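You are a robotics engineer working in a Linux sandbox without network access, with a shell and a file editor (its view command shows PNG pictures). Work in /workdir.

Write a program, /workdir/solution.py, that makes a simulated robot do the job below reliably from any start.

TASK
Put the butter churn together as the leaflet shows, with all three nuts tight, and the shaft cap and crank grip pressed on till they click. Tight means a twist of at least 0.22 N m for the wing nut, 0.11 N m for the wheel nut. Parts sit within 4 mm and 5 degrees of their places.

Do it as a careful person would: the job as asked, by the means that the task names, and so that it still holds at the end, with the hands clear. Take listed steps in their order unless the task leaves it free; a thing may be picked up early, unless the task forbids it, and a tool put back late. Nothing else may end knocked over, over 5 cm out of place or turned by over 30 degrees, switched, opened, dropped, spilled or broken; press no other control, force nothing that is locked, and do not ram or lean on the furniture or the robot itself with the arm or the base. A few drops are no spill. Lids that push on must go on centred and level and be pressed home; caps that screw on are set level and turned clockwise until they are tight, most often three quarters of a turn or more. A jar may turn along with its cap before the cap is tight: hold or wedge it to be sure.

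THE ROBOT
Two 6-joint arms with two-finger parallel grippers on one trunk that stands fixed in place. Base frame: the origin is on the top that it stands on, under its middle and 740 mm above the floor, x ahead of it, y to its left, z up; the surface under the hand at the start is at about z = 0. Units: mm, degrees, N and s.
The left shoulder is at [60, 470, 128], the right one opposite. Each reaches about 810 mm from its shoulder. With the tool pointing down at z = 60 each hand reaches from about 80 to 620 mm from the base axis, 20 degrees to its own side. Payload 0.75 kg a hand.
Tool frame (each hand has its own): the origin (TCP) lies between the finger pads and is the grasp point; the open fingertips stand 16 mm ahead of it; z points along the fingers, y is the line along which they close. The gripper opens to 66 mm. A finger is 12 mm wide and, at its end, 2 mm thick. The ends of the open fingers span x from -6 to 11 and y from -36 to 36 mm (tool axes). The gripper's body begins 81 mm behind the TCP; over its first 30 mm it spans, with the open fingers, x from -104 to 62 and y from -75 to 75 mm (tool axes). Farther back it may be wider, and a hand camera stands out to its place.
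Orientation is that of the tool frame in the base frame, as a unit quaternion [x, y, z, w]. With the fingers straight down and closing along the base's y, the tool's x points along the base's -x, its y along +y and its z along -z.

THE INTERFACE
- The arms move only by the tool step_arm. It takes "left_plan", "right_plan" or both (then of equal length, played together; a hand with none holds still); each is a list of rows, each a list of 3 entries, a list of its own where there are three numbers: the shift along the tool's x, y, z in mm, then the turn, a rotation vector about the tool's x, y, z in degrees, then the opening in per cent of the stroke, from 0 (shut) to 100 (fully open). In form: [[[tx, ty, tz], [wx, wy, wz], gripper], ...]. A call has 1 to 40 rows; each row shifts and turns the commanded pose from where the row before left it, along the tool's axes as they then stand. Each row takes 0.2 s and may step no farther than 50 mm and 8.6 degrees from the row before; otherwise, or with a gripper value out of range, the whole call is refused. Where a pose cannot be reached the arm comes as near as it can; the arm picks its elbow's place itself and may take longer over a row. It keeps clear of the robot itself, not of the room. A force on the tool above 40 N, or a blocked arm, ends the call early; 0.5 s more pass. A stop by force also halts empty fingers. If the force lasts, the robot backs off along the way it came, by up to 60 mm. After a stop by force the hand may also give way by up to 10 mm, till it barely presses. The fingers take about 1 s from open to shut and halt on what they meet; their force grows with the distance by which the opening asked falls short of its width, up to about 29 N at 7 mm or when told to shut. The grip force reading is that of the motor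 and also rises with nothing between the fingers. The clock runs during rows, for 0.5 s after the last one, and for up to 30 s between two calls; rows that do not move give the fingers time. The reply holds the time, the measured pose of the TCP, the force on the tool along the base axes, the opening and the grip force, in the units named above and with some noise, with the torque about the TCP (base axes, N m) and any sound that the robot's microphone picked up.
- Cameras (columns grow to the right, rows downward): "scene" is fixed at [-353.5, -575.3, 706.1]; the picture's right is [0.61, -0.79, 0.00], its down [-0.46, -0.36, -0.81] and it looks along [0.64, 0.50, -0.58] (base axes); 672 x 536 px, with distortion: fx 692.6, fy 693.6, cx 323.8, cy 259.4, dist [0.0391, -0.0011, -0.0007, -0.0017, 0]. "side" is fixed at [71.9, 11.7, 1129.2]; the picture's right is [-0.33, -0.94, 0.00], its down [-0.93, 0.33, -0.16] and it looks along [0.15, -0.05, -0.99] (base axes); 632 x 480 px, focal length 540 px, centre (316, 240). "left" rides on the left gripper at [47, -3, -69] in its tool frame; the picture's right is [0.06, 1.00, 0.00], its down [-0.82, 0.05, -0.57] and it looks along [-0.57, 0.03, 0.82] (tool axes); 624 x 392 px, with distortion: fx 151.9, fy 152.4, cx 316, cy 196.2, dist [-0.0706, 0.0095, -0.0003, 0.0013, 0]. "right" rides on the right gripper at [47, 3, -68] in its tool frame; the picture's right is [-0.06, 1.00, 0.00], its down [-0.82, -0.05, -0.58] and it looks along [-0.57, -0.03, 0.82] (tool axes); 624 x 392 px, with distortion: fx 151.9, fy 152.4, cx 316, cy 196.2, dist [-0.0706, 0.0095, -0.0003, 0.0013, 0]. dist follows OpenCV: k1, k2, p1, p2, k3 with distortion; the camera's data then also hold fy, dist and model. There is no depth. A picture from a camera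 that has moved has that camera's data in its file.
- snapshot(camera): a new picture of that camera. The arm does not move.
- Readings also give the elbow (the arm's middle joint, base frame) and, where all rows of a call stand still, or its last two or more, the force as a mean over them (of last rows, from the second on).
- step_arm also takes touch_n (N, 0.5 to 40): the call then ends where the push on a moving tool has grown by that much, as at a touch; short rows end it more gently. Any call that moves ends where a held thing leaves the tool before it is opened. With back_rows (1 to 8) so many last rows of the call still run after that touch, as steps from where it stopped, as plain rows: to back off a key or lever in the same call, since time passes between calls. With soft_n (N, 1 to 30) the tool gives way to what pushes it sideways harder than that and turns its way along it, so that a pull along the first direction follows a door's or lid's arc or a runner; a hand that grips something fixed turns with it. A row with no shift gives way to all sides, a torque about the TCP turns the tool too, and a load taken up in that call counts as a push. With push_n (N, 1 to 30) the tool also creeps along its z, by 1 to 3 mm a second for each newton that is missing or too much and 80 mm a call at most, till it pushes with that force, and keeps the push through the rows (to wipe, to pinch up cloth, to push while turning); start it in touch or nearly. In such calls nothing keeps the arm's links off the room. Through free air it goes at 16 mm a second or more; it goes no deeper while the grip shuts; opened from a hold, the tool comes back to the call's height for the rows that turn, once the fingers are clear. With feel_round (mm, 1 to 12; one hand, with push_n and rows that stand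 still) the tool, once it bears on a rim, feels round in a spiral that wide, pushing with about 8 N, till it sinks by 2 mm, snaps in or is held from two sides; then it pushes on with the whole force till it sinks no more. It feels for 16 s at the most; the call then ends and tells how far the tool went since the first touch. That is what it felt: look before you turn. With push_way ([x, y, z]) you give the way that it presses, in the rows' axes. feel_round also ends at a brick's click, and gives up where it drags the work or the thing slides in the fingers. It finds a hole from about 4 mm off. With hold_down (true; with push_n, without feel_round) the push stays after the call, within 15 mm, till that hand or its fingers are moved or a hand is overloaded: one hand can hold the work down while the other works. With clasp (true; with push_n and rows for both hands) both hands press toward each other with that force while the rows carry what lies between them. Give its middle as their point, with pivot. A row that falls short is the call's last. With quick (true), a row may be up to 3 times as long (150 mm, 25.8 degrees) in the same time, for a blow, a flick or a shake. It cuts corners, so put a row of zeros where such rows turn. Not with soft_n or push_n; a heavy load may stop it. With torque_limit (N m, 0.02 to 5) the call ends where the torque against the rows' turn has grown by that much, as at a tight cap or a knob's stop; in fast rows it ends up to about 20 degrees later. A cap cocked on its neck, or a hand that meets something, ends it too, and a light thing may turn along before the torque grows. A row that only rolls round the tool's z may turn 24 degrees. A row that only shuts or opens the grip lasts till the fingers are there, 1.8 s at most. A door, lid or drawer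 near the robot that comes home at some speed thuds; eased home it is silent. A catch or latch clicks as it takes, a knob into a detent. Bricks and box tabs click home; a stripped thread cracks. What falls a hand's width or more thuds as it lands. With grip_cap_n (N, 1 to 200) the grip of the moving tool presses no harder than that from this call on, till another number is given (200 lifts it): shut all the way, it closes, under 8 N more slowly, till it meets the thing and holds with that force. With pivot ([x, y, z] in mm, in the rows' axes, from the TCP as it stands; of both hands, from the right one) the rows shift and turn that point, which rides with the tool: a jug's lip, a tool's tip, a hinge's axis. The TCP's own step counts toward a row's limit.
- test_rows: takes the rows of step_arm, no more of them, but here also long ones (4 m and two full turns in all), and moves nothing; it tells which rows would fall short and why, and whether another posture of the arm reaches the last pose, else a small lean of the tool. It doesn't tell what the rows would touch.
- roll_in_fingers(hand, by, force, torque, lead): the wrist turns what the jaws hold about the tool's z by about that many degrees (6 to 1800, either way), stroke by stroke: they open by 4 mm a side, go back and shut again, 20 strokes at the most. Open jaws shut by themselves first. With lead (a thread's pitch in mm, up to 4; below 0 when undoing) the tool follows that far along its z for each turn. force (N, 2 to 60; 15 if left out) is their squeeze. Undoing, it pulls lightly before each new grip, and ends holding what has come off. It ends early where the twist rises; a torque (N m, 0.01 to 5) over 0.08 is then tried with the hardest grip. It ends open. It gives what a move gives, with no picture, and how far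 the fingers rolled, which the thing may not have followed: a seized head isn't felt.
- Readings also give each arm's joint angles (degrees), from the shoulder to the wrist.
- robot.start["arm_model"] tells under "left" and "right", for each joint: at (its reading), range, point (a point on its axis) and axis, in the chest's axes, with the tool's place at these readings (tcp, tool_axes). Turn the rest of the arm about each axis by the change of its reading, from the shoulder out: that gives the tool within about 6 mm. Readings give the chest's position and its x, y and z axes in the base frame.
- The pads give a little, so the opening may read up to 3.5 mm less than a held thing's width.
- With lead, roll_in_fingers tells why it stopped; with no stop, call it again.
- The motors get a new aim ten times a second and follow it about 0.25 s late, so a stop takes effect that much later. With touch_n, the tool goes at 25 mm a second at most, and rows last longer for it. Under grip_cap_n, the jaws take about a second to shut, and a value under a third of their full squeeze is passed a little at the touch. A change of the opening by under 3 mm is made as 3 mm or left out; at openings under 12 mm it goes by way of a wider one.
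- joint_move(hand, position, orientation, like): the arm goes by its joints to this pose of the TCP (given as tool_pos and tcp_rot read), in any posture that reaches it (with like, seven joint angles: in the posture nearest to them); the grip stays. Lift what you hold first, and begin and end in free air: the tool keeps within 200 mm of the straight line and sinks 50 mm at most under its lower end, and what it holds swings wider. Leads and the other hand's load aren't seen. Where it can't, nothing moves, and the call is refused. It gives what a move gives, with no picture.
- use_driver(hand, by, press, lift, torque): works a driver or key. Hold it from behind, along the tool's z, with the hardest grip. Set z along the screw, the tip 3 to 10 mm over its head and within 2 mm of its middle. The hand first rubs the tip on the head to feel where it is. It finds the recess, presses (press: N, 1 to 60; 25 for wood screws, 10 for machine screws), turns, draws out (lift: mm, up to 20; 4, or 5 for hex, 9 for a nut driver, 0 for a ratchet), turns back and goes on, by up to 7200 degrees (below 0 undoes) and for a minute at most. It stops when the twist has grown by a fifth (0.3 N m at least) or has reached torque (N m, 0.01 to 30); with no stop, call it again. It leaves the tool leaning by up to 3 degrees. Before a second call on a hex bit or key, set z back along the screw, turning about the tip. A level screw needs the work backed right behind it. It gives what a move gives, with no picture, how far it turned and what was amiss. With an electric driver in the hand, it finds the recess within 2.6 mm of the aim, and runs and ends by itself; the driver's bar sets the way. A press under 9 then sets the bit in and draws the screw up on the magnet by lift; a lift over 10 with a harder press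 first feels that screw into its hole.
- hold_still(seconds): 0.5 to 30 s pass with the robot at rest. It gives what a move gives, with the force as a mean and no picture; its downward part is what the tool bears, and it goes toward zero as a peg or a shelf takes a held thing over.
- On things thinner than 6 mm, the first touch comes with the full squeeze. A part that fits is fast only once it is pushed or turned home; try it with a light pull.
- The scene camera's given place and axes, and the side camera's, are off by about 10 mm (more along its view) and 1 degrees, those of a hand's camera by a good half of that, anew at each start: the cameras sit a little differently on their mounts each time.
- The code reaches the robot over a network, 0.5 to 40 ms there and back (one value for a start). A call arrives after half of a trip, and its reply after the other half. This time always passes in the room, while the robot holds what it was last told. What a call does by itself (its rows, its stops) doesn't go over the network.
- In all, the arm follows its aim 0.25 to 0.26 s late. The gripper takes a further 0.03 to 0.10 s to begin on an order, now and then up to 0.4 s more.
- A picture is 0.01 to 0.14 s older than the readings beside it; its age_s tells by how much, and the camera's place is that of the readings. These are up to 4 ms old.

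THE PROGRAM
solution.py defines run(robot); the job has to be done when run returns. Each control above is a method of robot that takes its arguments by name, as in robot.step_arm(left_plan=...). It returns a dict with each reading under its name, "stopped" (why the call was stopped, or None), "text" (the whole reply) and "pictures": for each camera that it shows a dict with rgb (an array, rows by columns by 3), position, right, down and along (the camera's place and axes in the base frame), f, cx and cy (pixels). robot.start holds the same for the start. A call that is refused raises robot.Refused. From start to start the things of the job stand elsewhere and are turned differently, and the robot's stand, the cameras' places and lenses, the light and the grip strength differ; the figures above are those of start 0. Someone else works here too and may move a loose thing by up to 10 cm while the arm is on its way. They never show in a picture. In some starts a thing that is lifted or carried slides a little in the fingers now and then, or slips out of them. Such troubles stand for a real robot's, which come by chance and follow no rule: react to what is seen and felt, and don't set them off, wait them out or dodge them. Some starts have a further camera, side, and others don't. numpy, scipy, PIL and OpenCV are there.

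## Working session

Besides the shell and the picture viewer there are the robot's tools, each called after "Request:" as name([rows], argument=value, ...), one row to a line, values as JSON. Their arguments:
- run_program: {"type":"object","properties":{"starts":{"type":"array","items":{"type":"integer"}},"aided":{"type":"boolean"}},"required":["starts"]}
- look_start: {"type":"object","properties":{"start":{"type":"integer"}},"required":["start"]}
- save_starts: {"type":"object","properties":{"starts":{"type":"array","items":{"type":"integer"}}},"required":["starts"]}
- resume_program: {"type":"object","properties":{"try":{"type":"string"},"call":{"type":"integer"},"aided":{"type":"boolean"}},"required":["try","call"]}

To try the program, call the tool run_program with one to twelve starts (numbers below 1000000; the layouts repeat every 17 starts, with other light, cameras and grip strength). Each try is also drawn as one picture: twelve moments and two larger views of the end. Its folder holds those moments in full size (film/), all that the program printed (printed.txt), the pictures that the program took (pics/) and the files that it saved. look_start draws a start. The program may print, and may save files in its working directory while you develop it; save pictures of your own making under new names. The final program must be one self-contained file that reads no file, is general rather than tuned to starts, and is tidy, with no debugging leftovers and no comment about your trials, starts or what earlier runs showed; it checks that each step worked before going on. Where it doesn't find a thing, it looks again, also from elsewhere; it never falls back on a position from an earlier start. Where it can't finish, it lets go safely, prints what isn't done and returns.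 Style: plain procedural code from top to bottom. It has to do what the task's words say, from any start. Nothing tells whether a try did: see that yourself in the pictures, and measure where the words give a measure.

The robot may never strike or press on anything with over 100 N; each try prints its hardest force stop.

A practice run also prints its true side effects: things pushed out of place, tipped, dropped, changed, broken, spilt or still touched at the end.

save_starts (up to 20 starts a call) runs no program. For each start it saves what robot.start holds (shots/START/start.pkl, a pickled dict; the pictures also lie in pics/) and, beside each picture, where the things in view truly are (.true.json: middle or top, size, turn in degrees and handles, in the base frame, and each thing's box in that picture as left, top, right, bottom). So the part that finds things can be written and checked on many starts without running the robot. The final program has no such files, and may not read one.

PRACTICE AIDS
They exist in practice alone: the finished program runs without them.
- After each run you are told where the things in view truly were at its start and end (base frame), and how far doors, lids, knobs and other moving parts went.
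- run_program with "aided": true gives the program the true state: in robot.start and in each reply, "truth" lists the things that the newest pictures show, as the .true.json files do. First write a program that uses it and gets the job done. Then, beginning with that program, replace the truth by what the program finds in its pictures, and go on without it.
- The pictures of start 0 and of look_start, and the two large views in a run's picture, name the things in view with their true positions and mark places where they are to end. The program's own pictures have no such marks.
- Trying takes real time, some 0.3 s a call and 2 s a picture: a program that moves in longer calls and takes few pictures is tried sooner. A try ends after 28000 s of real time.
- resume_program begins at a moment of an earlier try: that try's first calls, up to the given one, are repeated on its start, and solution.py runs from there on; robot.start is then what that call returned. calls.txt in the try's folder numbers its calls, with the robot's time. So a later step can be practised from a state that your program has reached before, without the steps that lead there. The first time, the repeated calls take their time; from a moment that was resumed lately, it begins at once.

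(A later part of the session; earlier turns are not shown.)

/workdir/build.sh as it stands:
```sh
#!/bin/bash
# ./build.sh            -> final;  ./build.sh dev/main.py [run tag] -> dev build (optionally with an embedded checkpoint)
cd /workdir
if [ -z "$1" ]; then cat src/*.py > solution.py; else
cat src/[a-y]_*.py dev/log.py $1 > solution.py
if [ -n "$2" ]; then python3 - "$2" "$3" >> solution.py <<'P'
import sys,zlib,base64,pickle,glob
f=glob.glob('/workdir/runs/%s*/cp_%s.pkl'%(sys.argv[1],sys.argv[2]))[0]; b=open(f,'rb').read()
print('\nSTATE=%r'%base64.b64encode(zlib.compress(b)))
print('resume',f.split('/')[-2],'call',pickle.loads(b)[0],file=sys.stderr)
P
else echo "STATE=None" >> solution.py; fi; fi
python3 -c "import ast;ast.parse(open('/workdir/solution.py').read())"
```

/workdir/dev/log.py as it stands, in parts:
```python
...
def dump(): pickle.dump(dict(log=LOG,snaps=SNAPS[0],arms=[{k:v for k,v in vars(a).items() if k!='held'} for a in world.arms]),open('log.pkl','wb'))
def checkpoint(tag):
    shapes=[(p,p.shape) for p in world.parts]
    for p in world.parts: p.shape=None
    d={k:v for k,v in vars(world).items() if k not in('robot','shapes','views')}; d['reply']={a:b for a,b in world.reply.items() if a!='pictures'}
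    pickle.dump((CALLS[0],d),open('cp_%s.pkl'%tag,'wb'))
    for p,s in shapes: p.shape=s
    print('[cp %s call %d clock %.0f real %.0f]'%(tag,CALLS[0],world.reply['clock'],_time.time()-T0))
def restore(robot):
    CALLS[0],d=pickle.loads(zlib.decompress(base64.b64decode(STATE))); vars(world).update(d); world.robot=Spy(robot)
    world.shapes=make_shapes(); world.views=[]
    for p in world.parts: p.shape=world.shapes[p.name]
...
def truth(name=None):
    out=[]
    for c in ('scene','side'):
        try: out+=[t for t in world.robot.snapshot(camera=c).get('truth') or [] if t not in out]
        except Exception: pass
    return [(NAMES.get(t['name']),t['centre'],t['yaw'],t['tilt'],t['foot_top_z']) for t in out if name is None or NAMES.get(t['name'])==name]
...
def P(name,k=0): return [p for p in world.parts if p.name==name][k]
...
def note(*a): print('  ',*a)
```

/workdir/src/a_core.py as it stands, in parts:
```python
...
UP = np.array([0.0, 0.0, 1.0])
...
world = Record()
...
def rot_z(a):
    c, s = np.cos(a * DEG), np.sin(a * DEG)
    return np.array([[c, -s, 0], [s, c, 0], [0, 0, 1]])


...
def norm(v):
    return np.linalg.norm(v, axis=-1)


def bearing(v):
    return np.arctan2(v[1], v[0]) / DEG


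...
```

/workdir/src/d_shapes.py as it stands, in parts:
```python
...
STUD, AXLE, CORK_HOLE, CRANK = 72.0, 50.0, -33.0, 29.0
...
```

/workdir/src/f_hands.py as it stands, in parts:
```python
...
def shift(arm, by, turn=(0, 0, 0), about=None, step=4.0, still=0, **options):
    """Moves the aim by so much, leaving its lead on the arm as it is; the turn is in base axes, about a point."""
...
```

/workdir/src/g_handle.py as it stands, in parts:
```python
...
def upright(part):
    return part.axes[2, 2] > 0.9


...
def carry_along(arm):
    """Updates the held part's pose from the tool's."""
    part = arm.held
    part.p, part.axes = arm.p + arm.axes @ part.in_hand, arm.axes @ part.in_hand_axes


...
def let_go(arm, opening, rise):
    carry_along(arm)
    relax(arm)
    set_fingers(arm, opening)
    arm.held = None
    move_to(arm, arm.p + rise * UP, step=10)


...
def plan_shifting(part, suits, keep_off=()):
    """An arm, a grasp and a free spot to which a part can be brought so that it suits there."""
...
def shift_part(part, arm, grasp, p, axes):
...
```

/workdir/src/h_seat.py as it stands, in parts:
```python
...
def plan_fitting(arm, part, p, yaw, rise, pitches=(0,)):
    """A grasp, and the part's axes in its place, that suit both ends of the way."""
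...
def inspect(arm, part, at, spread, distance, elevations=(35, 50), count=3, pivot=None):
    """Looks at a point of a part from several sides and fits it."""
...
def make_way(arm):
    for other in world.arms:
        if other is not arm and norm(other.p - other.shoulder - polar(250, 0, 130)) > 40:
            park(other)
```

```bash
cd /workdir; cat dev/log.py dev/off.py dev/sf.py dev/m5.py dev/m6.py dev/m7.py dev/m4.py dev/t19.py; python3 tab.py | head -80
```

```text
import pickle,time as _time,zlib,base64,traceback
LOG=[]; CALLS=[0]; SNAPS=[0]; T0=_time.time()
np.set_printoptions(precision=2,suppress=True,linewidth=200)
class Spy:
    def __init__(s,r): s.r=r; s.start=r.start; s.Refused=r.Refused
    def __getattr__(s,n):
        f=getattr(s.r,n)
        def g(**k):
            CALLS[0]+=1; SNAPS[0]+=n=='snapshot'; return f(**k)
        return g
def keep(tag,**k):
    k['tag']=tag; k['call']=CALLS[0]; k['reply']={a:b for a,b in world.reply.items() if a!='pictures'}; LOG.append(k)
def packview(v):
    d={a:(b.name if a=='arm' else b) for a,b in vars(v).items() if a in('arm','q','matrix','dist','opening')}
    d['snap']=getattr(v,'snap',None); d['errors']=v.arm.errors.copy(); return d
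def keepview(tag,v,**k): keep(tag,view=packview(v),errors=v.arm.errors.copy(),**k)
def dump(): pickle.dump(dict(log=LOG,snaps=SNAPS[0],arms=[{k:v for k,v in vars(a).items() if k!='held'} for a in world.arms]),open('log.pkl','wb'))
def checkpoint(tag):
    shapes=[(p,p.shape) for p in world.parts]
    for p in world.parts: p.shape=None
    d={k:v for k,v in vars(world).items() if k not in('robot','shapes','views')}; d['reply']={a:b for a,b in world.reply.items() if a!='pictures'}
    pickle.dump((CALLS[0],d),open('cp_%s.pkl'%tag,'wb'))
    for p,s in shapes: p.shape=s
    print('[cp %s call %d clock %.0f real %.0f]'%(tag,CALLS[0],world.reply['clock'],_time.time()-T0))
def restore(robot):
    CALLS[0],d=pickle.loads(zlib.decompress(base64.b64decode(STATE))); vars(world).update(d); world.robot=Spy(robot)
    world.shapes=make_shapes(); world.views=[]
    for p in world.parts: p.shape=world.shapes[p.name]
NAMES={'churn base':'base','churn jar':'jar','churn shaft':'shaft','churn paddle':'paddle','seal ring':'seal','churn lid':'lid','small pinion':'pinion','spacer bush':'spacer','crank wheel':'wheel','cork stopper':'cork','wing nut':'wing nut','shaft cap':'cap','wheel nut':'wheel nut','crank grip':'grip'}
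def truth(name=None):
    out=[]
    for c in ('scene','side'):
        try: out+=[t for t in world.robot.snapshot(camera=c).get('truth') or [] if t not in out]
        except Exception: pass
    return [(NAMES.get(t['name']),t['centre'],t['yaw'],t['tilt'],t['foot_top_z']) for t in out if name is None or NAMES.get(t['name'])==name]
def truth_parts():
    world.shapes=make_shapes(); world.parts=[]
    for t in world.robot.start['truth']:
        if t['name'] not in NAMES: continue
        n=NAMES[t['name']]; c=np.array(t['centre'],float); A=rot_z(t['yaw']); p=at_height(c,4 if n=='shaft' else 0)
        if n=='wing nut': A=A@rot_x(90); p=c-A@[0,0,10]
        if n=='grip': A=A@rot_z(180)@rot_y(86); p=c-A@[0,0,24]
        if n=='lid': p=p-A@[0,3.5,0]
        world.parts.append(Record(name=n,found=True,p=p,axes=A,shape=world.shapes[n]))
        if n=='shaft': world.parts.append(Record(name='holder',found=True,p=at_height(p,0),axes=np.eye(3),shape=world.shapes['holder']))
    x0=[p for p in world.parts if p.name=='shaft'][0].p[0]+110
    world.leaflet_balls=np.vstack([rod((x0+0.5*z+10,-220,z),(x0+0.5*z+10,280,z),20) for z in range(0,301,25)])
def P(name,k=0): return [p for p in world.parts if p.name==name][k]
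def dev_calibrate():
    L,R=world.arms; rng=np.random.default_rng(0); V=[]
    park=lambda a:travel(a,at_height(a.shoulder+polar(250,0),260),facing(0))
    for a in world.arms: reset_aim(a)
    park(R)
    for a in world.arms:
        s=1 if a is L else -1
        for k in range(16):
            for _ in range(200):
                az=-s*rng.uniform(-5,75); p=at_height(a.shoulder+polar(rng.uniform(260,520),az),rng.uniform(130,260))
                ax=rot_z(az)@rot_x(rng.uniform(-20,20)*(k%3==0))@rot_z(-az)@facing(az*.5+rng.uniform(-90,90),rng.uniform(-15,15)*(k%2))
                if within_reach(a,p,ax) and clearance(a,joints_for(a,p,ax),obstacles(a))>35: break
            travel(a,p,ax); v=look(a); find_table(v); V.append(v); keepview('cal',v,aim=a.aim)
        park(a)
    print(calibrate(V,((16,1),(10,2),(4,4))),L.errors,R.errors)

_look=look
def look(arm):
    v=_look(arm); v.snap=SNAPS[0]; return v
_fit=fit
def fit(views,shape,p,axes,spread,others=(),pivot=None,basis=np.eye(3),search=True):
    r=_fit(views,shape,p,axes,spread,others,pivot,basis,search)
    LOG.append(dict(tag='fit',call=CALLS[0],name=[k for k,s in world.shapes.items() if s is shape][0],views=[packview(v) for v in views],p0=p,axes0=axes,spread=spread,pivot=pivot,basis=basis,others=[(o.name,o.p,o.axes) for o in others],out=r))
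    if VERBOSE: print('   fit#%d %s n%d'%(sum(e['tag']=='fit' for e in LOG)-1,LOG[-1]['name'],len(views)),r[0],'d',r[0]-p,rot_vector(r[1]@axes.T),'s %.2f'%r[2])
    return r
VERBOSE=True
def note(*a): print('  ',*a)
"offline loader: exec the src files into this namespace"
import glob,pickle,sys,time,json
sys.path.insert(0,'/workdir/dev')
from mont import mont
for _f in sorted(glob.glob('/workdir/src/[a-y]_*.py')): exec(compile(open(_f).read(),_f,'exec'))
np.set_printoptions(precision=2,suppress=True,linewidth=200)
def start(s): return pickle.load(open(f'/workdir/shots/{s}/start.pkl','rb'))
def boot(s): set_up(Record(start=start(s)))
def armof(h): return world.arms[HANDS.index(h)]
def load(path):
    d=pickle.load(open(f'/workdir/runs/{path}/log.pkl','rb')); set_up(Record(start=d['start']))
    for e in d['log']:
        if 'view' in e:
            v=Record(**e['view']); v.arm=armof(v.arm); v.arm.errors=e['errors']; place_camera(v); e['v']=v
    return d
def virt(v,c,half=30,n=300,up=UP):
    "virtual pinhole view looking at c; +-half mm at c"
    d=np.array(c,float)-v.eye; d/=norm(d)
    if abs(d@up)>0.97: up=-v.frame[:,1]*-1
    r=np.cross(d,up); r/=norm(r); dn=np.cross(d,r)
    g=np.linspace(-half,half,n); P=c+g[None,:,None]*r+g[:,None,None]*dn
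    uv=project(v,P).astype('f4'); im=cv2.remap(v.rgb,uv,None,cv2.INTER_CUBIC)
    def to(X):
        X=np.array(X,float)-v.eye; t=norm(np.array(c)-v.eye)/(X@d)
        return np.stack([(X@r*t+half)/(2*half)*(n-1),(X@dn*t+half)/(2*half)*(n-1)],-1)
    return im,to
def gam(im,g=0.75): return (255*(im/255.)**g).astype('u1')
def overlay(v,items,c,half,n=300,g=0.75):
    im,to=virt(v,c,half,n); im=gam(im,g).copy()
    for shape,p,axes in items:
        P,W=seen_edges(v,shape,p,axes)
        for u in to(P@axes.T+p):
            if 0<=u[0]<n-1 and 0<=u[1]<n-1: im[int(u[1]+.5),int(u[0]+.5)]=(0,255,255); im[int(u[1]+.5)-1,int(u[0]+.5)]=(0,0,255)
    return im
NAMES={'churn base':'base','churn jar':'jar','churn shaft':'shaft','churn paddle':'paddle','seal ring':'seal','churn lid':'lid','small pinion':'pinion','spacer bush':'spacer','crank wheel':'wheel','cork stopper':'cork','wing nut':'wing nut','shaft cap':'cap','wheel nut':'wheel nut','crank grip':'grip'}

import cv2 as _cv
def loadrun(prefix):
    f=sorted(glob.glob(f'/workdir/runs/{prefix}*/log.pkl'))[0]; d=pickle.load(open(f,'rb')); d['dir']=f[:-8]
    world.arms=[Record(**a) for a in d['arms']]; world.shapes=make_shapes()
    d['pics']=sorted(glob.glob(d['dir']+'/pics/*.png'),key=lambda n:int(n.split('/')[-1].split('_')[0]))[-d['snaps']:]
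    d['fits']=[e for e in d['log'] if e['tag']=='fit']
    return d
def unpack(d,v):
    v=Record(**v); v.arm=armof(v.arm); place_camera(v,v.errors); f=d['pics'][v.snap-1]; assert v.arm.name in f,f
    v.rgb=_cv.imread(f)[...,::-1].copy(); return v
def showfit(d,k,half=None,n=330,maxv=4,at=None):
    e=d['fits'][k]; s=world.shapes[e['name']]; p,A,sc=e['out']; c=p+A@np.array(at if at is not None else [0,0,(s.height-10)/2],float)
    if at is None and len(s.edges): c=p+A@((s.edges[:,:3].max(0)+s.edges[:,:3].min(0))/2)
    out=[]
    for v in e['views'][:maxv]:
        im=overlay(unpack(d,v),[(s,p,A)],c,half or 1.3*max(s.radius,np.ptp(s.edges[:,2])/2),n); _cv.putText(im,'%d %s %.2f'%(k,e['name'],sc),(3,12),0,.45,(255,255,0)); out.append(im)
    return out
from off import *
d=loadrun(sys.argv[1]); ims=[]
for a in sys.argv[2:]:
    a=a.split(':'); ims+=showfit(d,int(a[0]),float(a[1]) if len(a)>1 and a[1] else None,at=eval(a[2]) if len(a)>2 else None)
mont(ims,4)
def run(robot):
  try:
    restore(robot); L,R=world.arms; rb=world.robot
    b=P('base'); j=L.held
    seat=b.p+10*UP; balls=obstacles(L)
    c=[(strain_of_pose(L,*holding_pose(j,seat,A),30,20,balls,.5),A) for A in seat_poses(j,0)]; A=min([x for x in c if x[0] is not None],key=lambda x:x[0])[1]
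    put_on(L,j,seat,A,5.5,[b],tolerance=1); let_go(L,20,45)
    inspect(L,j,[0,0,60],[2,2,1,0,0,0],190,(55,65),2); note(truth('jar')); checkpoint('jar')
    s=P('shaft'); seat=j.p+6.5*UP
    g,A=plan_fitting(L,s,seat,0,130); take(L,s,g); note(truth('shaft')); checkpoint('shaft_up')
    put_on(L,s,seat,A,25,[j],depth=-4); let_go(L,25,60)
    inspect(L,s,[0,0,135],[0,0,2,2,2,20],100,(15,30),3); note(truth('shaft'))
    checkpoint('shaft')
  finally: dump()
def run(robot):
  try:
    restore(robot); L,R=world.arms; rb=world.robot
    world.table=np.zeros(MAP.shape[:2],'f4'); world.table[(MAP[...,0]>40)&(MAP[...,0]<700)&(abs(MAP[...,1])<560)]=1
    b=P('base'); j=P('jar'); s=P('shaft'); PIT=(0,15,-15,30,-30)
    for k in (0,1):
        V,_=inspect(L,s,[0,0,125],[1,1,1,1,1,15],105,(20,35),3); top=s.p+s.axes@[0,0,158]; yaw=bearing(s.axes[:,0]); note(top,yaw,truth('shaft'))
        d=P('paddle',k); seat=at_height(top,46+30*k)
        arm,g,A=fetch(d,at_height(seat,103),yaw,90,PIT)
        put_on(arm,d,seat,A,top[2]-seat[2],[s],depth=100-seat[2],tolerance=.7); let_go(arm,g.opening,70); d.p=seat; note(truth('paddle'),world.reply['text'][-200:])
        checkpoint('paddle%d'%k)
    d=P('seal'); seat=j.p+101*UP
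    arm,g,A=fetch(d,seat,0,70,PIT); checkpoint('seal_up')
    put_on(arm,d,seat,A,11,[j,b],depth=-4,tolerance=.7); let_go(arm,g.opening,60); note(truth('seal'))
    checkpoint('seal')
  finally: dump()
def run(robot):
  try:
    restore(robot); L,R=world.arms; rb=world.robot
    world.table[MAP[...,0]<110]=0; b=P("base"); j=P("jar"); s=P("shaft"); PIT=(0,15,-15,30,-30); e=P('seal'); e.p=j.p+101*UP; e.axes=np.eye(3)
    V,_=inspect(L,s,[0,0,135],[1,1,1,1,1,5],115,(25,40),3); top=s.p+s.axes@[0,0,158]; note(top,truth('shaft'))
    refit(b,V,1.5)
    d=P('lid'); yaw=bearing(b.axes[:,0]); yaw+=180*(b.axes[0,1]<0); seat=b.p+125*UP
    arm,g,A=fetch(d,seat,yaw,70,PIT); checkpoint('lid_up')
    hov=at_height(top,seat[2])
    put_on(arm,d,hov,A,top[2]-seat[2],[b,e],depth=29,tolerance=.5); checkpoint('lid_shaft')
    v=look(arm); measure_hold(arm,v); note(gauge(v,[b]),d.p-seat,rot_vector(d.axes@A.T))
    shift(arm,at_height(seat-d.p,0),rot_vector(A@d.axes.T)*UP); carry_along(d and arm); note(d.p-seat,rot_vector(d.axes@A.T))
    for k in range(4):
        shift(arm,-8*UP); carry_along(arm); note(d.p-seat,rot_vector(d.axes@A.T),arm.force,truth('lid'))
    checkpoint('lid_down')
  finally: dump()
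def run(robot):
  try:
    restore(robot); L,R=world.arms; rb=world.robot
    for a in world.arms: a.settled=(np.zeros(6),np.zeros(6))
    b=P('base'); pull_base(L,b,70)
    t=truth('base')[0]; b.p=at_height(t[1],0); b.axes=rot_z(t[2])
    V=[look_from(L,b.p+30*UP,[az,az+30],[50,65],[200]) for az in(100,190)]; V=[v for v in V if v]
    refit(b,V); checkpoint('pulled')
    j=P('jar'); v=look_from(L,j.p+40*UP,[150,180,90],[60],[200]); t=truth('jar')[0]; print(t); j.p=at_height(t[1],0)
    g=ranked_grasps(L,j,[0])[0]; set_fingers(L,g.opening); travel(L,g.p+40*UP,g.axes);t=truth('jar')[0]; print(t); j.p=at_height(t[1],0)
    g=ranked_grasps(L,j,[0])[0]; take(L,j,g); print(truth('jar'),L.force); checkpoint('jar_up')
  finally: dump()
from off import *
def things(s):
    T={}
    for f in glob.glob(f'/workdir/shots/{s}/pics/*.true.json'):
        d=json.load(open(f)); d=d if isinstance(d,list) else d.get('things',d)
        for t in d:
            if isinstance(t,dict) and t['name'] in NAMES:
                c=t.get('centre') or t.get('middle'); T[t['name'],tuple(c)]=(NAMES[t['name']],np.array(c,float),t['yaw'],max(t['size'][:2]) /2 if t['name']!='crank grip' else 24)
    return list(T.values())
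if __name__=='__main__':
  S=np.array([[60,470,0],[60,-470,0.]])
  for s in [0,1,19]+list(range(3,17)):
    T=things(s); b=[t for t in T if t[0]=='base'][0]; c=at_height(b[1],0); A=rot_z(b[2]); out=[]
    for r in(0,40,80):
        m=c+(S[1]-c)/norm(S[1]-c)*r; e=m+(S[0]-m)/norm(S[0]-m)*max(norm(S[0]-m)-465,0)
        path=np.vstack([np.linspace(c,m,10),np.linspace(m,e,20)]); hit=[]
        for n,p,y,rad in T:
            if n=='base': continue
            g=box_gap((at_height(p,0)-path)@A,(-95,-65,-1),(95,65,1)).min()-(22 if n=='shaft' else 65 if n=='lid' else rad)
            if g<12: hit.append(n+'%d'%g)
        out.append('%d:%s->%s'%(r,','.join(hit),e[:2].round()))
    print(s,len(T),' | '.join(out))
--- 0 ['scene', 'right', 'left', 'side'] [331.0, 121.8, 212.3] [353.3, -221.8, 213.7] [-353.5 -575.3  706.1] (536, 672, 3) (392, 624, 3) 151.9 [60.0, 470.0, -48.0]
base 366,4,74 y-93; jar 367,247,56 y-88; lid 405,-249,28 y-103; paddle 241,400,15 y36; paddle 484,286,15 y-94; shaft 450,180,83 y-90; cork stopper 478,54,13 y-3; crank grip 409,146,10 y-95 t86; crank wheel 112,-107,14 y-29; seal ring 211,155,7 y3; shaft cap 256,-29,8 y-74; small pinion 361,-447,8 y126; spacer bush 532,-290,6 y29; wheel nut 349,-382,11 y96; wing nut 178,-346,8 y129 t90; wing nut 475,111,8 y164 t90
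--- 1 ['scene', 'right', 'left', 'side'] [277.4, 79.5, 267.0] [347.1, -232.3, 213.5] [1041.7 -616.9 1019.9] (536, 672, 3) (392, 624, 3) 151.9 [60.0, 470.0, -48.0]
base 322,83,74 y-91; jar 165,25,56 y11; lid 215,-184,28 y-122; paddle 120,182,15 y112; paddle 415,349,15 y-83; shaft 400,230,83 y-90; cork stopper 319,228,13 y66; crank grip 419,-55,10 y168 t86; crank wheel 392,-262,14 y-150; seal ring 330,479,7 y-18; shaft cap 437,121,8 y0; small pinion 454,59,8 y6; spacer bush 322,-406,6 y-164; wheel nut 490,-255,11 y15; wing nut 408,-129,8 y61 t90; wing nut 503,-363,8 y-71 t90
--- 3 ['scene', 'right', 'left', 'side'] [346.8, 63.2, 235.9] [297.5, -191.2, 252.9] [ 818.4 -614.5  822.9] (536, 672, 3) (392, 624, 3) 151.9 [60.0, 470.0, -48.0]
base 345,8,74 y163; jar 234,219,56 y54; lid 359,-189,28 y-87; paddle 385,270,15 y-170; paddle 687,360,15 y-118; shaft 450,180,83 y-90; cork stopper 314,-309,13 y13; crank grip 145,-26,10 y-14 t86; crank wheel 183,-215,14 y-62; seal ring 446,506,7 y-11; shaft cap 494,277,8 y-179; small pinion 395,-498,8 y93; spacer bush 610,-447,6 y155; wheel nut 448,-333,11 y69; wing nut 292,-364,8 y102 t90; wing nut 638,-345,8 y174 t90
--- 4 ['scene', 'right', 'left', 'side'] [311.3, 167.9, 262.1] [329.7, -122.9, 247.0] [ 826.8 -584.9  648.1] (536, 672, 3) (392, 624, 3) 151.9 [60.0, 470.0, -48.0]
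base 274,61,74 y-74; jar 274,255,56 y67; lid 181,-174,28 y-86; paddle 462,351,15 y-98; paddle 526,541,15 y-152; shaft 400,230,83 y-90; cork stopper 71,157,13 y-52; crank grip 470,237,10 y132 t86; crank wheel 271,-357,14 y99; seal ring 289,564,7 y-7; shaft cap 317,473,8 y149; small pinion 378,-280,8 y135; spacer bush 380,-159,6 y61; wheel nut 425,42,11 y-177; wing nut 127,53,8 y42 t90; wing nut 450,-125,8 y84 t90
--- 5 ['scene', 'right', 'left', 'side'] [341.6, 87.3, 212.0] [344.4, -236.6, 241.3] [-498.7  757.   923.4] (536, 672, 3) (392, 624, 3) 151.9 [60.0, 470.0, -48.0]
base 290,0,74 y-81; jar 99,176,56 y-91; lid 35,-187,28 y-101; paddle 301,447,15 y84; paddle 543,333,15 y-63; shaft 350,180,83 y-90; cork stopper 418,-37,13 y-137; crank grip 175,-74,10 y-76 t86; crank wheel 308,-291,14 y164; seal ring 329,291,7 y174; shaft cap 115,-50,8 y108; small pinion 312,-444,8 y159; spacer bush 377,-438,6 y-175; wheel nut 416,-173,11 y-54; wing nut 175,-162,8 y-156 t90; wing nut 369,-204,8 y-95 t90
--- 6 ['scene', 'right', 'left', 'side'] [336.4, 107.5, 212.9] [307.6, -173.0, 256.9] [ 940.1 -143.5  805.7] (536, 672, 3) (392, 624, 3) 151.9 [60.0, 470.0, -48.0]
base 280,46,74 y-102; jar 217,312,56 y-160; lid 304,-165,28 y-90; paddle 378,546,15 y-142; paddle 524,362,15 y2; shaft 400,230,83 y-90; cork stopper 143,186,13 y117; crank grip 425,-1,10 y-159 t86; crank wheel 94,-300,14 y32; seal ring 231,497,7 y-160; shaft cap 444,123,8 y149; small pinion 157,-138,8 y-92; spacer bush 421,-328,6 y-63; wheel nut 547,-219,11 y82; wing nut 97,69,8 y-164 t90; wing nut 340,-335,8 y39 t90
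--- 7 ['scene', 'right', 'left', 'side'] [334.6, 110.3, 213.2] [366.3, -199.9, 214.4] [-101.7  467.8  920.8] (536, 672, 3) (392, 624, 3) 151.9 [60.0, 470.0, -48.0]
base 425,88,74 y84; jar 230,272,56 y76; lid 353,-148,28 y-86; paddle 484,417,15 y143; paddle 541,269,15 y-12; shaft 450,230,83 y-90; cork stopper 285,22,13 y-16; crank grip 152,-26,10 y-67 t86; crank wheel 288,-360,14 y-169; seal ring 312,461,7 y-87; shaft cap 306,100,8 y-34; small pinion 241,-258,8 y-143; spacer bush 395,-311,6 y108; wheel nut 542,-311,11 y43; wing nut 463,-203,8 y175 t90; wing nut 502,-81,8 y-168 t90
--- 8 ['scene', 'right', 'left', 'side'] [343.6, 74.2, 211.2] [315.7, -157.7, 245.3] [-513.3 -807.   942.3] (536, 672, 3) (392, 624, 3) 151.9 [60.0, 470.0, -48.0]
base 320,-46,74 y-89; jar 303,142,56 y-174; lid 100,-265,28 y-176; paddle 289,365,15 y125; paddle 440,322,15 y149; shaft 400,130,83 y-90; cork stopper 393,-201,13 y-33; crank grip 191,-116,10 y2 t86; crank wheel 300,-217,14 y-113; seal ring 120,146,7 y-3; shaft cap 152,-35,8 y137; small pinion 414,-403,8 y-137; spacer bush 458,-268,6 y-93; wheel nut 407,-519,11 y162; wing nut 91,-32,8 y-45 t90; wing nut 443,57,8 y-83 t90
--- 9 ['scene', 'right', 'left', 'side'] [286.9, 15.2, 211.4] [326.3, -260.8, 240.2] [1215.6 -620.  1104.4] (536, 672, 3) (392, 624, 3) 151.9 [60.0, 470.0, -48.0]
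base 330,13,74 y-93; jar 329,239,56 y-6; lid 302,-211,28 y-90; paddle 499,448,15 y19; paddle 545,288,15 y-66; shaft 450,180,83 y-90; cork stopper 221,174,13 y16; crank grip 130,-68,10 y177 t86; crank wheel 609,-457,14 y40; seal ring 338,422,7 y133; shaft cap 200,292,8 y-69; small pinion 418,-346,8 y45; spacer bush 430,-228,6 y157; wheel nut 593,-309,11 y-77; wing nut 448,-28,8 y122 t90; wing nut 511,-425,8 y8 t90
--- 10 ['scene', 'right', 'left', 'side'] [304.8, 180.0, 261.8] [338.6, -93.9, 212.2] [-233.   966.8 1551.9] (536, 672, 3) (392, 624, 3) 151.9 [60.0, 470.0, -48.0]
base 301,55,74 y-90; jar 143,214,56 y-127; lid 181,-219,28 y101; paddle 424,323,15 y-173; paddle 542,481,15 y-96; shaft 400,230,83 y-90; cork stopper 313,-153,13 y122; crank grip 311,269,10 y43 t86; crank wheel 324,-475,14 y-88; seal ring 238,464,7 y-114; shaft cap 465,109,8 y-100; small pinion 517,-230,8 y139; spacer bush 463,-183,6 y35; wheel nut 452,-231,11 y-71; wing nut 396,113,8 y100 t90; wing nut 473,-93,8 y156 t90
--- 11 ['scene', 'right', 'left', 'side'] [346.5, 62.4, 212.8] [305.9, -176.4, 280.8] [ 921.5 -391.7  916. ] (536, 672, 3) (392, 624, 3) 151.9 [60.0, 470.0, -48.0]
base 410,31,74 y-34; jar 177,107,56 y-80; lid 402,-261,28 y-77; paddle 398,274,15 y169; paddle 489,402,15 y-82; shaft 450,180,83 y-90; cork stopper 317,236,13 y-98; crank grip 172,-101,10 y-97 t86; crank wheel 569,-306,14 y-41; seal ring 215,397,7 y111; shaft cap 522,265,8 y173; small pinion 271,-158,8 y-90; spacer bush 539,-443,6 y167; wheel nut 502,-132,11 y107; wing nut 129,-219,8 y-56 t90; wing nut 663,-372,8 y134 t90
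--- 12 ['scene', 'right', 'left', 'side'] [344.6, 70.9, 212.5] [333.5, -251.7, 259.5] [1120.3   34.6  768.2] (536, 672, 3) (392, 624, 3) 151.9 [60.0, 470.0, -48.0]
base 438,29,74 y124; jar 203,198,56 y-33; lid 332,-246,28 y-87; paddle 539,394,15 y-175; paddle 549,289,15 y-84; shaft 450,180,83 y-90; cork stopper 215,-69,13 y-129; crank grip 335,203,10 y64 t86; crank wheel 388,-519,14 y152; seal ring 363,471,7 y-87; shaft cap 394,210,8 y-44; small pinion 353,-373,8 y145; spacer bush 435,-172,6 y-129; wheel nut 152,-121,11 y-68; wing nut 196,-185,8 y-15 t90; wing nut 575,-306,8 y-89 t90
--- 13 ['scene', 'right', 'left', 'side'] [334.5, 111.8, 212.6] [331.5, -119.0, 212.9] [ 860.1 -474.6  699.7] (536, 672, 3) (392, 624, 3) 151.9 [60.0, 470.0, -48.0]
base 262,86,74 y-108; jar 123,294,56 y60; lid 155,-157,28 y84; paddle 441,536,15 y35; paddle 455,370,15 y50; shaft 350,230,83 y-90; cork stopper 385,-231,13 y122; crank grip 322,305,10 y-149 t86; crank wheel 303,-359,14 y-13; seal ring 255,452,7 y18; shaft cap 221,306,8 y-172; small pinion 281,-100,8 y41; spacer bush 260,-192,6 y-12; wheel nut 457,-225,11 y88; wing nut 352,-149,8 y-160 t90; wing nut 455,-319,8 y-13 t90
--- 14 ['scene', 'right', 'left', 'side'] [338.3, 99.1, 213.4] [289.4, -202.3, 283.5] [  699.3 -1107.3   840.3] (536, 672, 3) (392, 624, 3) 151.9 [60.0, 470.0, -48.0]
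base 388,-123,74 y77; jar 184,31,56 y101; lid 170,-140,28 y87; paddle 406,477,15 y-60; paddle 451,314,15 y-127; shaft 450,180,83 y-90; cork stopper 523,-143,13 y-77; crank grip 238,145,10 y58 t86; crank wheel 267,-315,14 y139; seal ring 288,324,7 y-88; shaft cap 376,160,8 y-24; small pinion 404,-283,8 y-175; spacer bush 551,-458,6 y71; wheel nut 379,-363,11 y-147; wing nut 521,-238,8 y-126 t90; wing nut 604,-293,8 y164 t90
--- 15 ['scene', 'right', 'left', 'side'] [328.2, 130.5, 241.0] [300.4, -186.6, 294.3] [871.  668.1 704.8] (536, 672, 3) (392, 624, 3) 151.9 [60.0, 470.0, -48.0]
base 221,96,74 y-166; jar 137,269,56 y-97; lid 331,-163,28 y-3; paddle 445,492,15 y159; paddle 544,347,15 y-6; shaft 400,230,83 y-90; cork stopper 444,107,13 y-171; crank grip 138,-236,10 y47 t86; crank wheel 363,-345,14 y-15; seal ring 283,311,7 y-161; shaft cap 431,295,8 y100; small pinion 376,-54,8 y-73; spacer bush 444,-55,6 y55; wheel nut 500,-388,11 y-70; wing nut 390,15,8 y-23 t90; wing nut 539,-238,8 y-147 t90
--- 16 ['scene', 'right', 'left', 'side'] [288.2, -7.4, 213.7] [310.5, -397.1, 256.9] [937.5 449.1 887.6] (536, 672, 3) (392, 624, 3) 151.9 [60.0, 470.0, -48.0]
base 360,-46,74 y-101; jar 157,114,56 y-47; lid 295,-262,28 y-92; paddle 484,260,15 y-160; paddle 635,282,15 y-117; shaft 400,130,83 y-90; cork stopper 149,-183,13 y67; crank grip 205,-78,10 y-80 t86; crank wheel 352,-432,14 y-113; seal ring 343,438,7 y-66; shaft cap 257,216,8 y-51; small pinion 410,-204,8 y-165; spacer bush 451,-260,6 y79; wheel nut 145,-281,11 y-155; wing nut 403,-563,8 y107 t90; wing nut 554,-368,8 y130 t90
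```

```bash
cd /workdir; tail -25 runs/016_start9/printed.txt; ls runs/016_start9 runs/016_start9/film; cat > dev/m8.py <<'E'
def run(robot):
  try:
    restore(robot); L,R=world.arms; rb=world.robot
    b=P("base"); j=P("jar"); s=P("shaft"); d=P('lid'); arm=R; seat=b.p+125*UP
    note(truth('lid'),truth('seal'),truth('base'))
    for k in range(2):
        shift(arm,-5*UP); carry_along(arm); note(d.p-seat,arm.force,arm.aim-arm.q,truth('lid'))
    let_go(arm,40,60); note(truth('lid'),truth('seal'),truth('shaft'),truth('base'))
    make_way(L)
    V,sup=inspect(L,d,[0,0,14],[2,2,4,1,1,2],170,(45,60),3); note(d.p-seat,sup)
    checkpoint('lid')
  finally: dump()
E
./build.sh dev/m8.py 016 lid_down
```

```text
   fit#0 shaft n3 [311.1   62.26  16.01] d [ 0.05 -0.14  0.1 ] [ 0.16 -0.27  0.18] s 0.48
   [310.14  62.24 174.01] [('shaft', [310.0, 62.0, 96.0], -88.0, 0, [17.0, 175.0])]
   fit#1 base n3 [310.76  63.86   0.  ] d [-0.15 -0.11  0.  ] [ 0.    0.   -0.21] s 0.54
   fetch lid right 30
   fit#2 lid n1 [ 297.86 -211.11    0.  ] d [-0.64 -0.11  0.  ] [ 0.    0.   -0.01] s 0.67
   at grasp [-0.2  -0.83  0.05]
   fit#3 lid n2 [ 297.8  -211.07    0.  ] d [-0.06  0.04  0.  ] [0.   0.   0.02] s 0.68
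   opening 21.0 32.6
   fit#4 lid n1 [ 296.6  -213.06   26.08] d [-0.81  0.69  0.26] [ 0.33 -0.39 -6.25] s 0.68
[cp lid_up call 309 clock 451 real 13]
   fit#5 lid n1 [311.09  63.09 173.32] d [-0.04 -0.01  0.1 ] [ 0.01 -0.02 -0.38] s 0.72
   gauge [-0.6   0.18  0.11] miss [-0.07 -0.15 -1.49] part [-0.67  0.03 52.52] [('lid', [314.0, 63.0, 205.0], -78.0, 0, [177.0, 233.0])]
   entered [-0.16 -0.61 41.23] 49.010524078863284 [ 6.5 11.9  0.6]
   down [ 0.02 -0.41 30.74] [ 5.6 12.3  0.6] [('lid', [315.0, 63.0, 183.0], -78.0, 0, [155.0, 211.0])]
[cp lid_shaft call 321 clock 468 real 24]
   fit#6 lid n1 [311.24  62.3  155.72] d [-0.02  0.01  0.04] [ 0.08  0.01 -0.02] s 0.74
   [-0.47 -0.22  0.02] [-0.61 -2.03 30.78] [-0.05  0.16  0.13]
   [-0.51 -2.14 30.68] [-0.05  0.16  0.13]
   [ 0.34 -0.77 28.32] [ 0.36 -0.11  0.11] [4.  7.3 0.1] [('lid', [315.0, 64.0, 181.0], -78.0, 0, [152.0, 209.0])]
   [-0.02 -0.68 20.53] [ 0.51 -0.12  0.18] [4.2 7.3 1.6] [('lid', [315.0, 64.0, 173.0], -78.0, 0, [145.0, 201.0]), ('lid', [315.0, 64.0, 173.0], -78.0, 0, [145.0, 200.0])]
   [-0.44 -1.02 12.38] [ 0.44 -0.27 -0.12] [4.7 7.4 0.3] [('lid', [315.0, 64.0, 165.0], -79.0, 0, [137.0, 193.0])]
   [-0.43 -0.15  7.81] [ 0.86 -0.38 -0.09] [2.9 7.1 2.1] [('lid', [315.0, 65.0, 160.0], -79.0, 0, [132.0, 188.0])]
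[cp lid_down call 335 clock 474 real 33]
runs/016_start9:
calls.txt
cp_lid_down.pkl
cp_lid_shaft.pkl
cp_lid_up.pkl
film
film.png
log.pkl
pics
printed.txt
solution.py

runs/016_start9/film:
00_421s.png
01_430s.png
02_456s.png
03_456s.png
04_466s.png
05_468s.png
06_470s.png
07_471s.png
08_473s.png
09_473s.png
10_474s.png
11_474s.pngresume 016_start9 call 335
```

Request:
resume_program(try="016_start9", call=335, aided=true)

```text
start 9: the program ran to its end; ended at 493 s after 30 calls; force stops 0; side effects: none; picture: runs/017_start9/film.png
truly, at the start (base frame, mm): churn base middle [330.0, 13.0, 74.0], turned -93.0 degrees; churn jar middle [329.0, 239.0, 56.0], turned -6.0 degrees; churn shaft middle [450.0, 180.0, 83.0], turned -90.0 degrees; churn paddle middle [545.0, 288.0, 15.0], turned -66.0 degrees; churn paddle middle [499.0, 448.0, 15.0], turned 19.0 degrees; seal ring middle [338.0, 422.0, 7.0], turned 133.0 degrees; churn lid middle [302.0, -211.0, 28.0], turned -90.0 degrees; small pinion middle [418.0, -346.0, 8.0], turned 45.0 degrees; spacer bush middle [430.0, -228.0, 6.0], turned 157.0 degrees; crank wheel middle [609.0, -457.0, 14.0], turned 40.0 degrees; cork stopper middle [221.0, 174.0, 13.0], turned 16.0 degrees; wing nut middle [448.0, -28.0, 8.0], turned 122.0 degrees; wing nut middle [511.0, -425.0, 8.0], turned 8.0 degrees; shaft cap middle [200.0, 292.0, 8.0], turned -69.0 degrees; wheel nut middle [593.0, -309.0, 11.0], turned -77.0 degrees; crank grip middle [130.0, -68.0, 10.0], turned 177.0 degrees
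truly, at the end (base frame, mm): churn base middle [310.0, 64.0, 74.0], turned -78.0 degrees; churn jar middle [310.0, 62.0, 66.0], turned -60.0 degrees; churn shaft middle [310.0, 63.0, 96.0], turned -88.0 degrees; churn paddle middle [310.0, 63.0, 62.0], turned 92.0 degrees; churn paddle middle [310.0, 63.0, 92.0], turned -88.0 degrees; seal ring middle [311.0, 62.0, 118.0], turned 91.0 degrees; churn lid middle [314.0, 65.0, 152.0], turned -78.0 degrees; small pinion middle [418.0, -346.0, 8.0], turned 45.0 degrees; spacer bush middle [430.0, -228.0, 6.0], turned 157.0 degrees; crank wheel middle [609.0, -457.0, 14.0], turned 40.0 degrees; cork stopper middle [221.0, 174.0, 13.0], turned 16.0 degrees; wing nut middle [448.0, -28.0, 8.0], turned 122.0 degrees; wing nut middle [511.0, -425.0, 8.0], turned 8.0 degrees; shaft cap middle [200.0, 292.0, 8.0], turned -69.0 degrees; wheel nut middle [593.0, -309.0, 11.0], turned -77.0 degrees; crank grip middle [130.0, -68.0, 10.0], turned 177.0 degrees
   [('lid', [315.0, 65.0, 160.0], -79.0, 0, [132.0, 188.0])] [('seal', [311.0, 62.0, 118.0], 91.0, 0, [111.0, 125.0])] [('base', [310.0, 64.0, 74.0], -78.0, 0, [0.0, 148.0])]
   [-0.29 -0.35  4.91] [2.4 4.2 3.3] [-0.12 -1.17 -0.3  -0.04 -0.54  0.05] [('lid', [314.0, 64.0, 157.0], -78.0, 3, [125.0, 190.0])]
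   [-0.28 -0.72  3.42] [1.8 2.3 7.2] [-0.11 -0.95 -0.01  0.03 -0.97  0.06] [('lid', [314.0, 64.0, 156.0], -78.0, 4, [122.0, 190.0])]
   [('lid', [314.0, 65.0, 152.0], -78.0, 0, [125.0, 180.0])] [('seal', [311.0, 62.0, 118.0], 91.0, 0, [111.0, 125.0])] [('shaft', [310.0, 63.0, 96.0], -88.0, 1, [17.0, 175.0])] [('base', [310.0, 64.0, 74.0], -78.0, 0, [0.0, 148.0])]
   fit#0 lid n3 [311.11  64.49 125.13] d [ 0.62  1.35 -3.29] [-0.88  0.55  0.16] s 0.73
   [0.35 0.63 0.13] 0.7277698138563121
[cp lid call 365 clock 493 real 37]
```

```bash
cd /workdir; cat > dev/m9.py <<'E'
def run(robot):
  try:
    restore(robot); L,R=world.arms; rb=world.robot
    b=P("base"); d=P('lid'); d.axes=rot_z(bearing(d.axes[:,0]))
    for k in (0,1):
        n=P('wing nut',k); print(n.p,n.axes)
        worker=L; p=d.p+d.axes@[STUD*(1-2*k),0,14]
        def suits(spot, rest):
            if rest is None:
                return norm((spot - worker.shoulder)[:2]) < 560
            return not upright(rest) or plan_fitting(worker, rest, p, 0, 30)
        for _ in range(3):
            t=_time.time(); plan=plan_shifting(n,suits)
            note('shift', plan[0].name, plan[1].pitch, plan[1].roll, plan[2],plan[3],_time.time()-t)
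            make_way(plan[0]); s=shift_part(n,*plan); note(s,n.p,n.axes,truth('wing nut'))
            if upright(n): break
        checkpoint('nut%d_stood'%k)
  finally: dump()
E
./build.sh dev/m9.py 017 lid
```

```text
resume 017_start9 call 365
```

Request:
resume_program(try="017_start9", call=365, aided=true)

```text
start 9: the program ran to its end; ended at 610 s after 78 calls; force stops 0; side effects: none; picture: runs/018_start9/film.png
truly, at the start (base frame, mm): churn base middle [330.0, 13.0, 74.0], turned -93.0 degrees; churn jar middle [329.0, 239.0, 56.0], turned -6.0 degrees; churn shaft middle [450.0, 180.0, 83.0], turned -90.0 degrees; churn paddle middle [545.0, 288.0, 15.0], turned -66.0 degrees; churn paddle middle [499.0, 448.0, 15.0], turned 19.0 degrees; seal ring middle [338.0, 422.0, 7.0], turned 133.0 degrees; churn lid middle [302.0, -211.0, 28.0], turned -90.0 degrees; small pinion middle [418.0, -346.0, 8.0], turned 45.0 degrees; spacer bush middle [430.0, -228.0, 6.0], turned 157.0 degrees; crank wheel middle [609.0, -457.0, 14.0], turned 40.0 degrees; cork stopper middle [221.0, 174.0, 13.0], turned 16.0 degrees; wing nut middle [448.0, -28.0, 8.0], turned 122.0 degrees; wing nut middle [511.0, -425.0, 8.0], turned 8.0 degrees; shaft cap middle [200.0, 292.0, 8.0], turned -69.0 degrees; wheel nut middle [593.0, -309.0, 11.0], turned -77.0 degrees; crank grip middle [130.0, -68.0, 10.0], turned 177.0 degrees
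truly, at the end (base frame, mm): churn base middle [310.0, 64.0, 74.0], turned -78.0 degrees; churn jar middle [310.0, 62.0, 66.0], turned -60.0 degrees; churn shaft middle [310.0, 63.0, 96.0], turned -88.0 degrees; churn paddle middle [310.0, 63.0, 62.0], turned 92.0 degrees; churn paddle middle [310.0, 63.0, 92.0], turned -88.0 degrees; seal ring middle [311.0, 62.0, 118.0], turned 91.0 degrees; churn lid middle [314.0, 65.0, 152.0], turned -78.0 degrees; small pinion middle [418.0, -346.0, 8.0], turned 45.0 degrees; spacer bush middle [430.0, -228.0, 6.0], turned 157.0 degrees; crank wheel middle [609.0, -457.0, 14.0], turned 40.0 degrees; cork stopper middle [221.0, 174.0, 13.0], turned 16.0 degrees; wing nut middle [183.0, -14.0, 10.0], turned 109.0 degrees; wing nut middle [220.0, -61.0, 10.0], turned 67.0 degrees; shaft cap middle [200.0, 292.0, 8.0], turned -69.0 degrees; wheel nut middle [593.0, -309.0, 11.0], turned -77.0 degrees; crank grip middle [130.0, -68.0, 10.0], turned 177.0 degrees
pening 0.0 23.9
   fit#6 wing nut n1 [178.39  -3.18  31.06] d [ 1.56 -2.92  0.05] [-0.13  0.72 -0.41] s 0.00
   fit#7 wing nut n1 [178.82  -3.47  31.85] d [ 2.   -3.21  0.84] [-1.28 -0.72  4.96] s 0.00
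   set down [-0.12 -0.43 -1.2 ] [ 0.6 -0.7  7.3]
   fit#8 wing nut n1 [180.37  -3.48   8.  ] d [ 0.44 -3.12  0.  ] [-0.    0.   -2.46] s 0.04
   0.037559397540533036 [180.37  -3.48   8.  ] [[-0.91  0.   -0.42]
 [-0.42 -0.    0.91]
 [ 0.    1.    0.  ]] [('wing nut', [182.0, -13.0, 10.0], 117.0, 0, [0.0, 20.0]), ('wing nut', [511.0, -425.0, 8.0], 8.0, 90, [0.0, 16.0])]
   shift left 0 0 [180.   0.   8.] [[-0.42  0.   -0.91]
 [-0.91 -0.    0.42]
 [ 0.    1.    0.  ]] 2.8612475395202637
   fit#9 wing nut n1 [180.55  -3.85   8.  ] d [ 0.18 -0.37  0.  ] [-0.   -0.    4.55] s 0.07
   at grasp [ 0.38 -0.25 -0.33]
   fit#10 wing nut n2 [180.23  -3.91   8.  ] d [-0.32 -0.06  0.  ] [-0.    0.    0.69] s 0.08
   opening 0.0 25.8
   fit#11 wing nut n1 [182.05  -3.81  32.09] d [ 2.46 -0.9   0.71] [-1.39 -1.16  0.02] s 0.00
   fit#12 wing nut n1 [181.12  -3.77  36.8 ] d [ 1.54 -0.86  5.42] [-7.98 -4.27  7.76] s 0.00
   set down [ 0.29  0.51 -0.47] [0.5 0.6 8.1]
   fit#13 wing nut n1 [181.34  -5.03   8.  ] d [ 1.06 -5.68  0.  ] [-0.    0.    0.59] s 0.11
   0.1107406163772528 [181.34  -5.03   8.  ] [[-0.41  0.   -0.91]
 [-0.91 -0.    0.41]
 [ 0.    1.    0.  ]] [('wing nut', [183.0, -14.0, 10.0], 109.0, 0, [0.0, 20.0]), ('wing nut', [511.0, -425.0, 8.0], 8.0, 90, [0.0, 16.0])]
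[cp nut0_stood call 421 clock 573 real 42]
[ 509.61 -415.1     8.  ] [[ 0.99 -0.    0.14]
 [ 0.14  0.   -0.99]
 [ 0.    1.    0.  ]]
   shift right -39 0 [220.   -60.     0.66] [[ 0.37 -0.92  0.08]
 [ 0.93  0.37 -0.03]
 [-0.    0.09  1.  ]] 0.13531041145324707
   fit#14 wing nut n1 [ 508.69 -416.51    8.  ] d [-0.92 -1.41  0.  ] [-0.   0.  -1.7] s 0.60
   at grasp [-0.37  1.02 -1.22]
   fit#15 wing nut n2 [ 508.53 -416.26    8.  ] d [-0.15  0.25  0.  ] [-0.    0.    0.38] s 0.62
   opening 34.6 32.7
   fit#16 wing nut n1 [ 507.47 -416.54   31.82] d [ 0.09 -0.65 -0.27] [ 1.08 -0.95  1.99] s 0.67
   set down [-0.11 -0.67  0.07] [-0.2  1.2  4.5]
   fit#17 wing nut n1 [219.94 -60.73   0.  ] d [ 0.24 -0.19  0.  ] [ 0.    0.   -1.37] s 0.65
   0.6475600440549992 [219.94 -60.73   0.  ] [[ 0.4  -0.92  0.  ]
 [ 0.92  0.4   0.  ]
 [ 0.    0.    1.  ]] [('wing nut', [183.0, -14.0, 10.0], 109.0, 0, [0.0, 20.0]), ('wing nut', [220.0, -61.0, 10.0], 67.0, 0, [0.0, 20.0])]
[cp nut1_stood call 443 clock 610 real 56]
```

```bash
cd /workdir; head -22 runs/018_start9/printed.txt; cd dev; python3 sf.py 018 0:40 1:40 2:40 3:40 4:40 14:40 15:40 16:40 17:40
```

```text
[439.52 -33.3    8.  ] [[-0.53 -0.    0.85]
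 [ 0.85 -0.    0.53]
 [ 0.    1.    0.  ]]
   shift right 20 0 [180.   0.   8.] [[-1.    0.   -0.03]
 [-0.03 -0.    1.  ]
 [ 0.    1.    0.  ]] 0.12796425819396973
   fit#0 wing nut n1 [439.22 -33.26   8.  ] d [-0.3   0.04  0.  ] [-0.   -0.   -0.98] s 0.50
   at grasp [ 0.16  0.44 -0.58]
   fit#1 wing nut n2 [439.31 -33.29   8.  ] d [ 0.09 -0.03  0.  ] [-0.    0.    0.47] s 0.50
   opening 34.9 33.0
   fit#2 wing nut n1 [437.37 -34.84  29.74] d [-0.94  0.15 -0.19] [-0.86  0.03  1.06] s 0.48
   set down [ 0.01 -1.4  -0.03] [-1.4  0.6  6.7]
   fit#3 wing nut n1 [178.46  -1.25   8.  ] d [-1.66  0.16  0.  ] [-0.   -0.    5.36] s 0.38
   0.3788311173581698 [178.46  -1.25   8.  ] [[-0.99  0.   -0.13]
 [-0.13 -0.    0.99]
 [ 0.    1.    0.  ]] [('wing nut', [178.0, 9.0, 8.0], -175.0, 90, [-6.0, 21.0]), ('wing nut', [511.0, -425.0, 8.0], 8.0, 90, [0.0, 16.0])]
   shift left 0 0 [180.   0.   8.] [[-0.89  0.   -0.46]
 [-0.46 -0.    0.89]
 [ 0.    1.    0.  ]] 0.1626734733581543
   fit#4 wing nut n1 [178.34  -0.9    8.  ] d [-0.13  0.36  0.  ] [ 0.    0.   -7.72] s 0.65
   at grasp [-0.42 -0.75 -0.7 ]
   fit#5 wing nut n2 [178.26  -0.83   8.  ] d [-0.07  0.06  0.  ] [-0.   -0.   -0.19] s 0.61
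```

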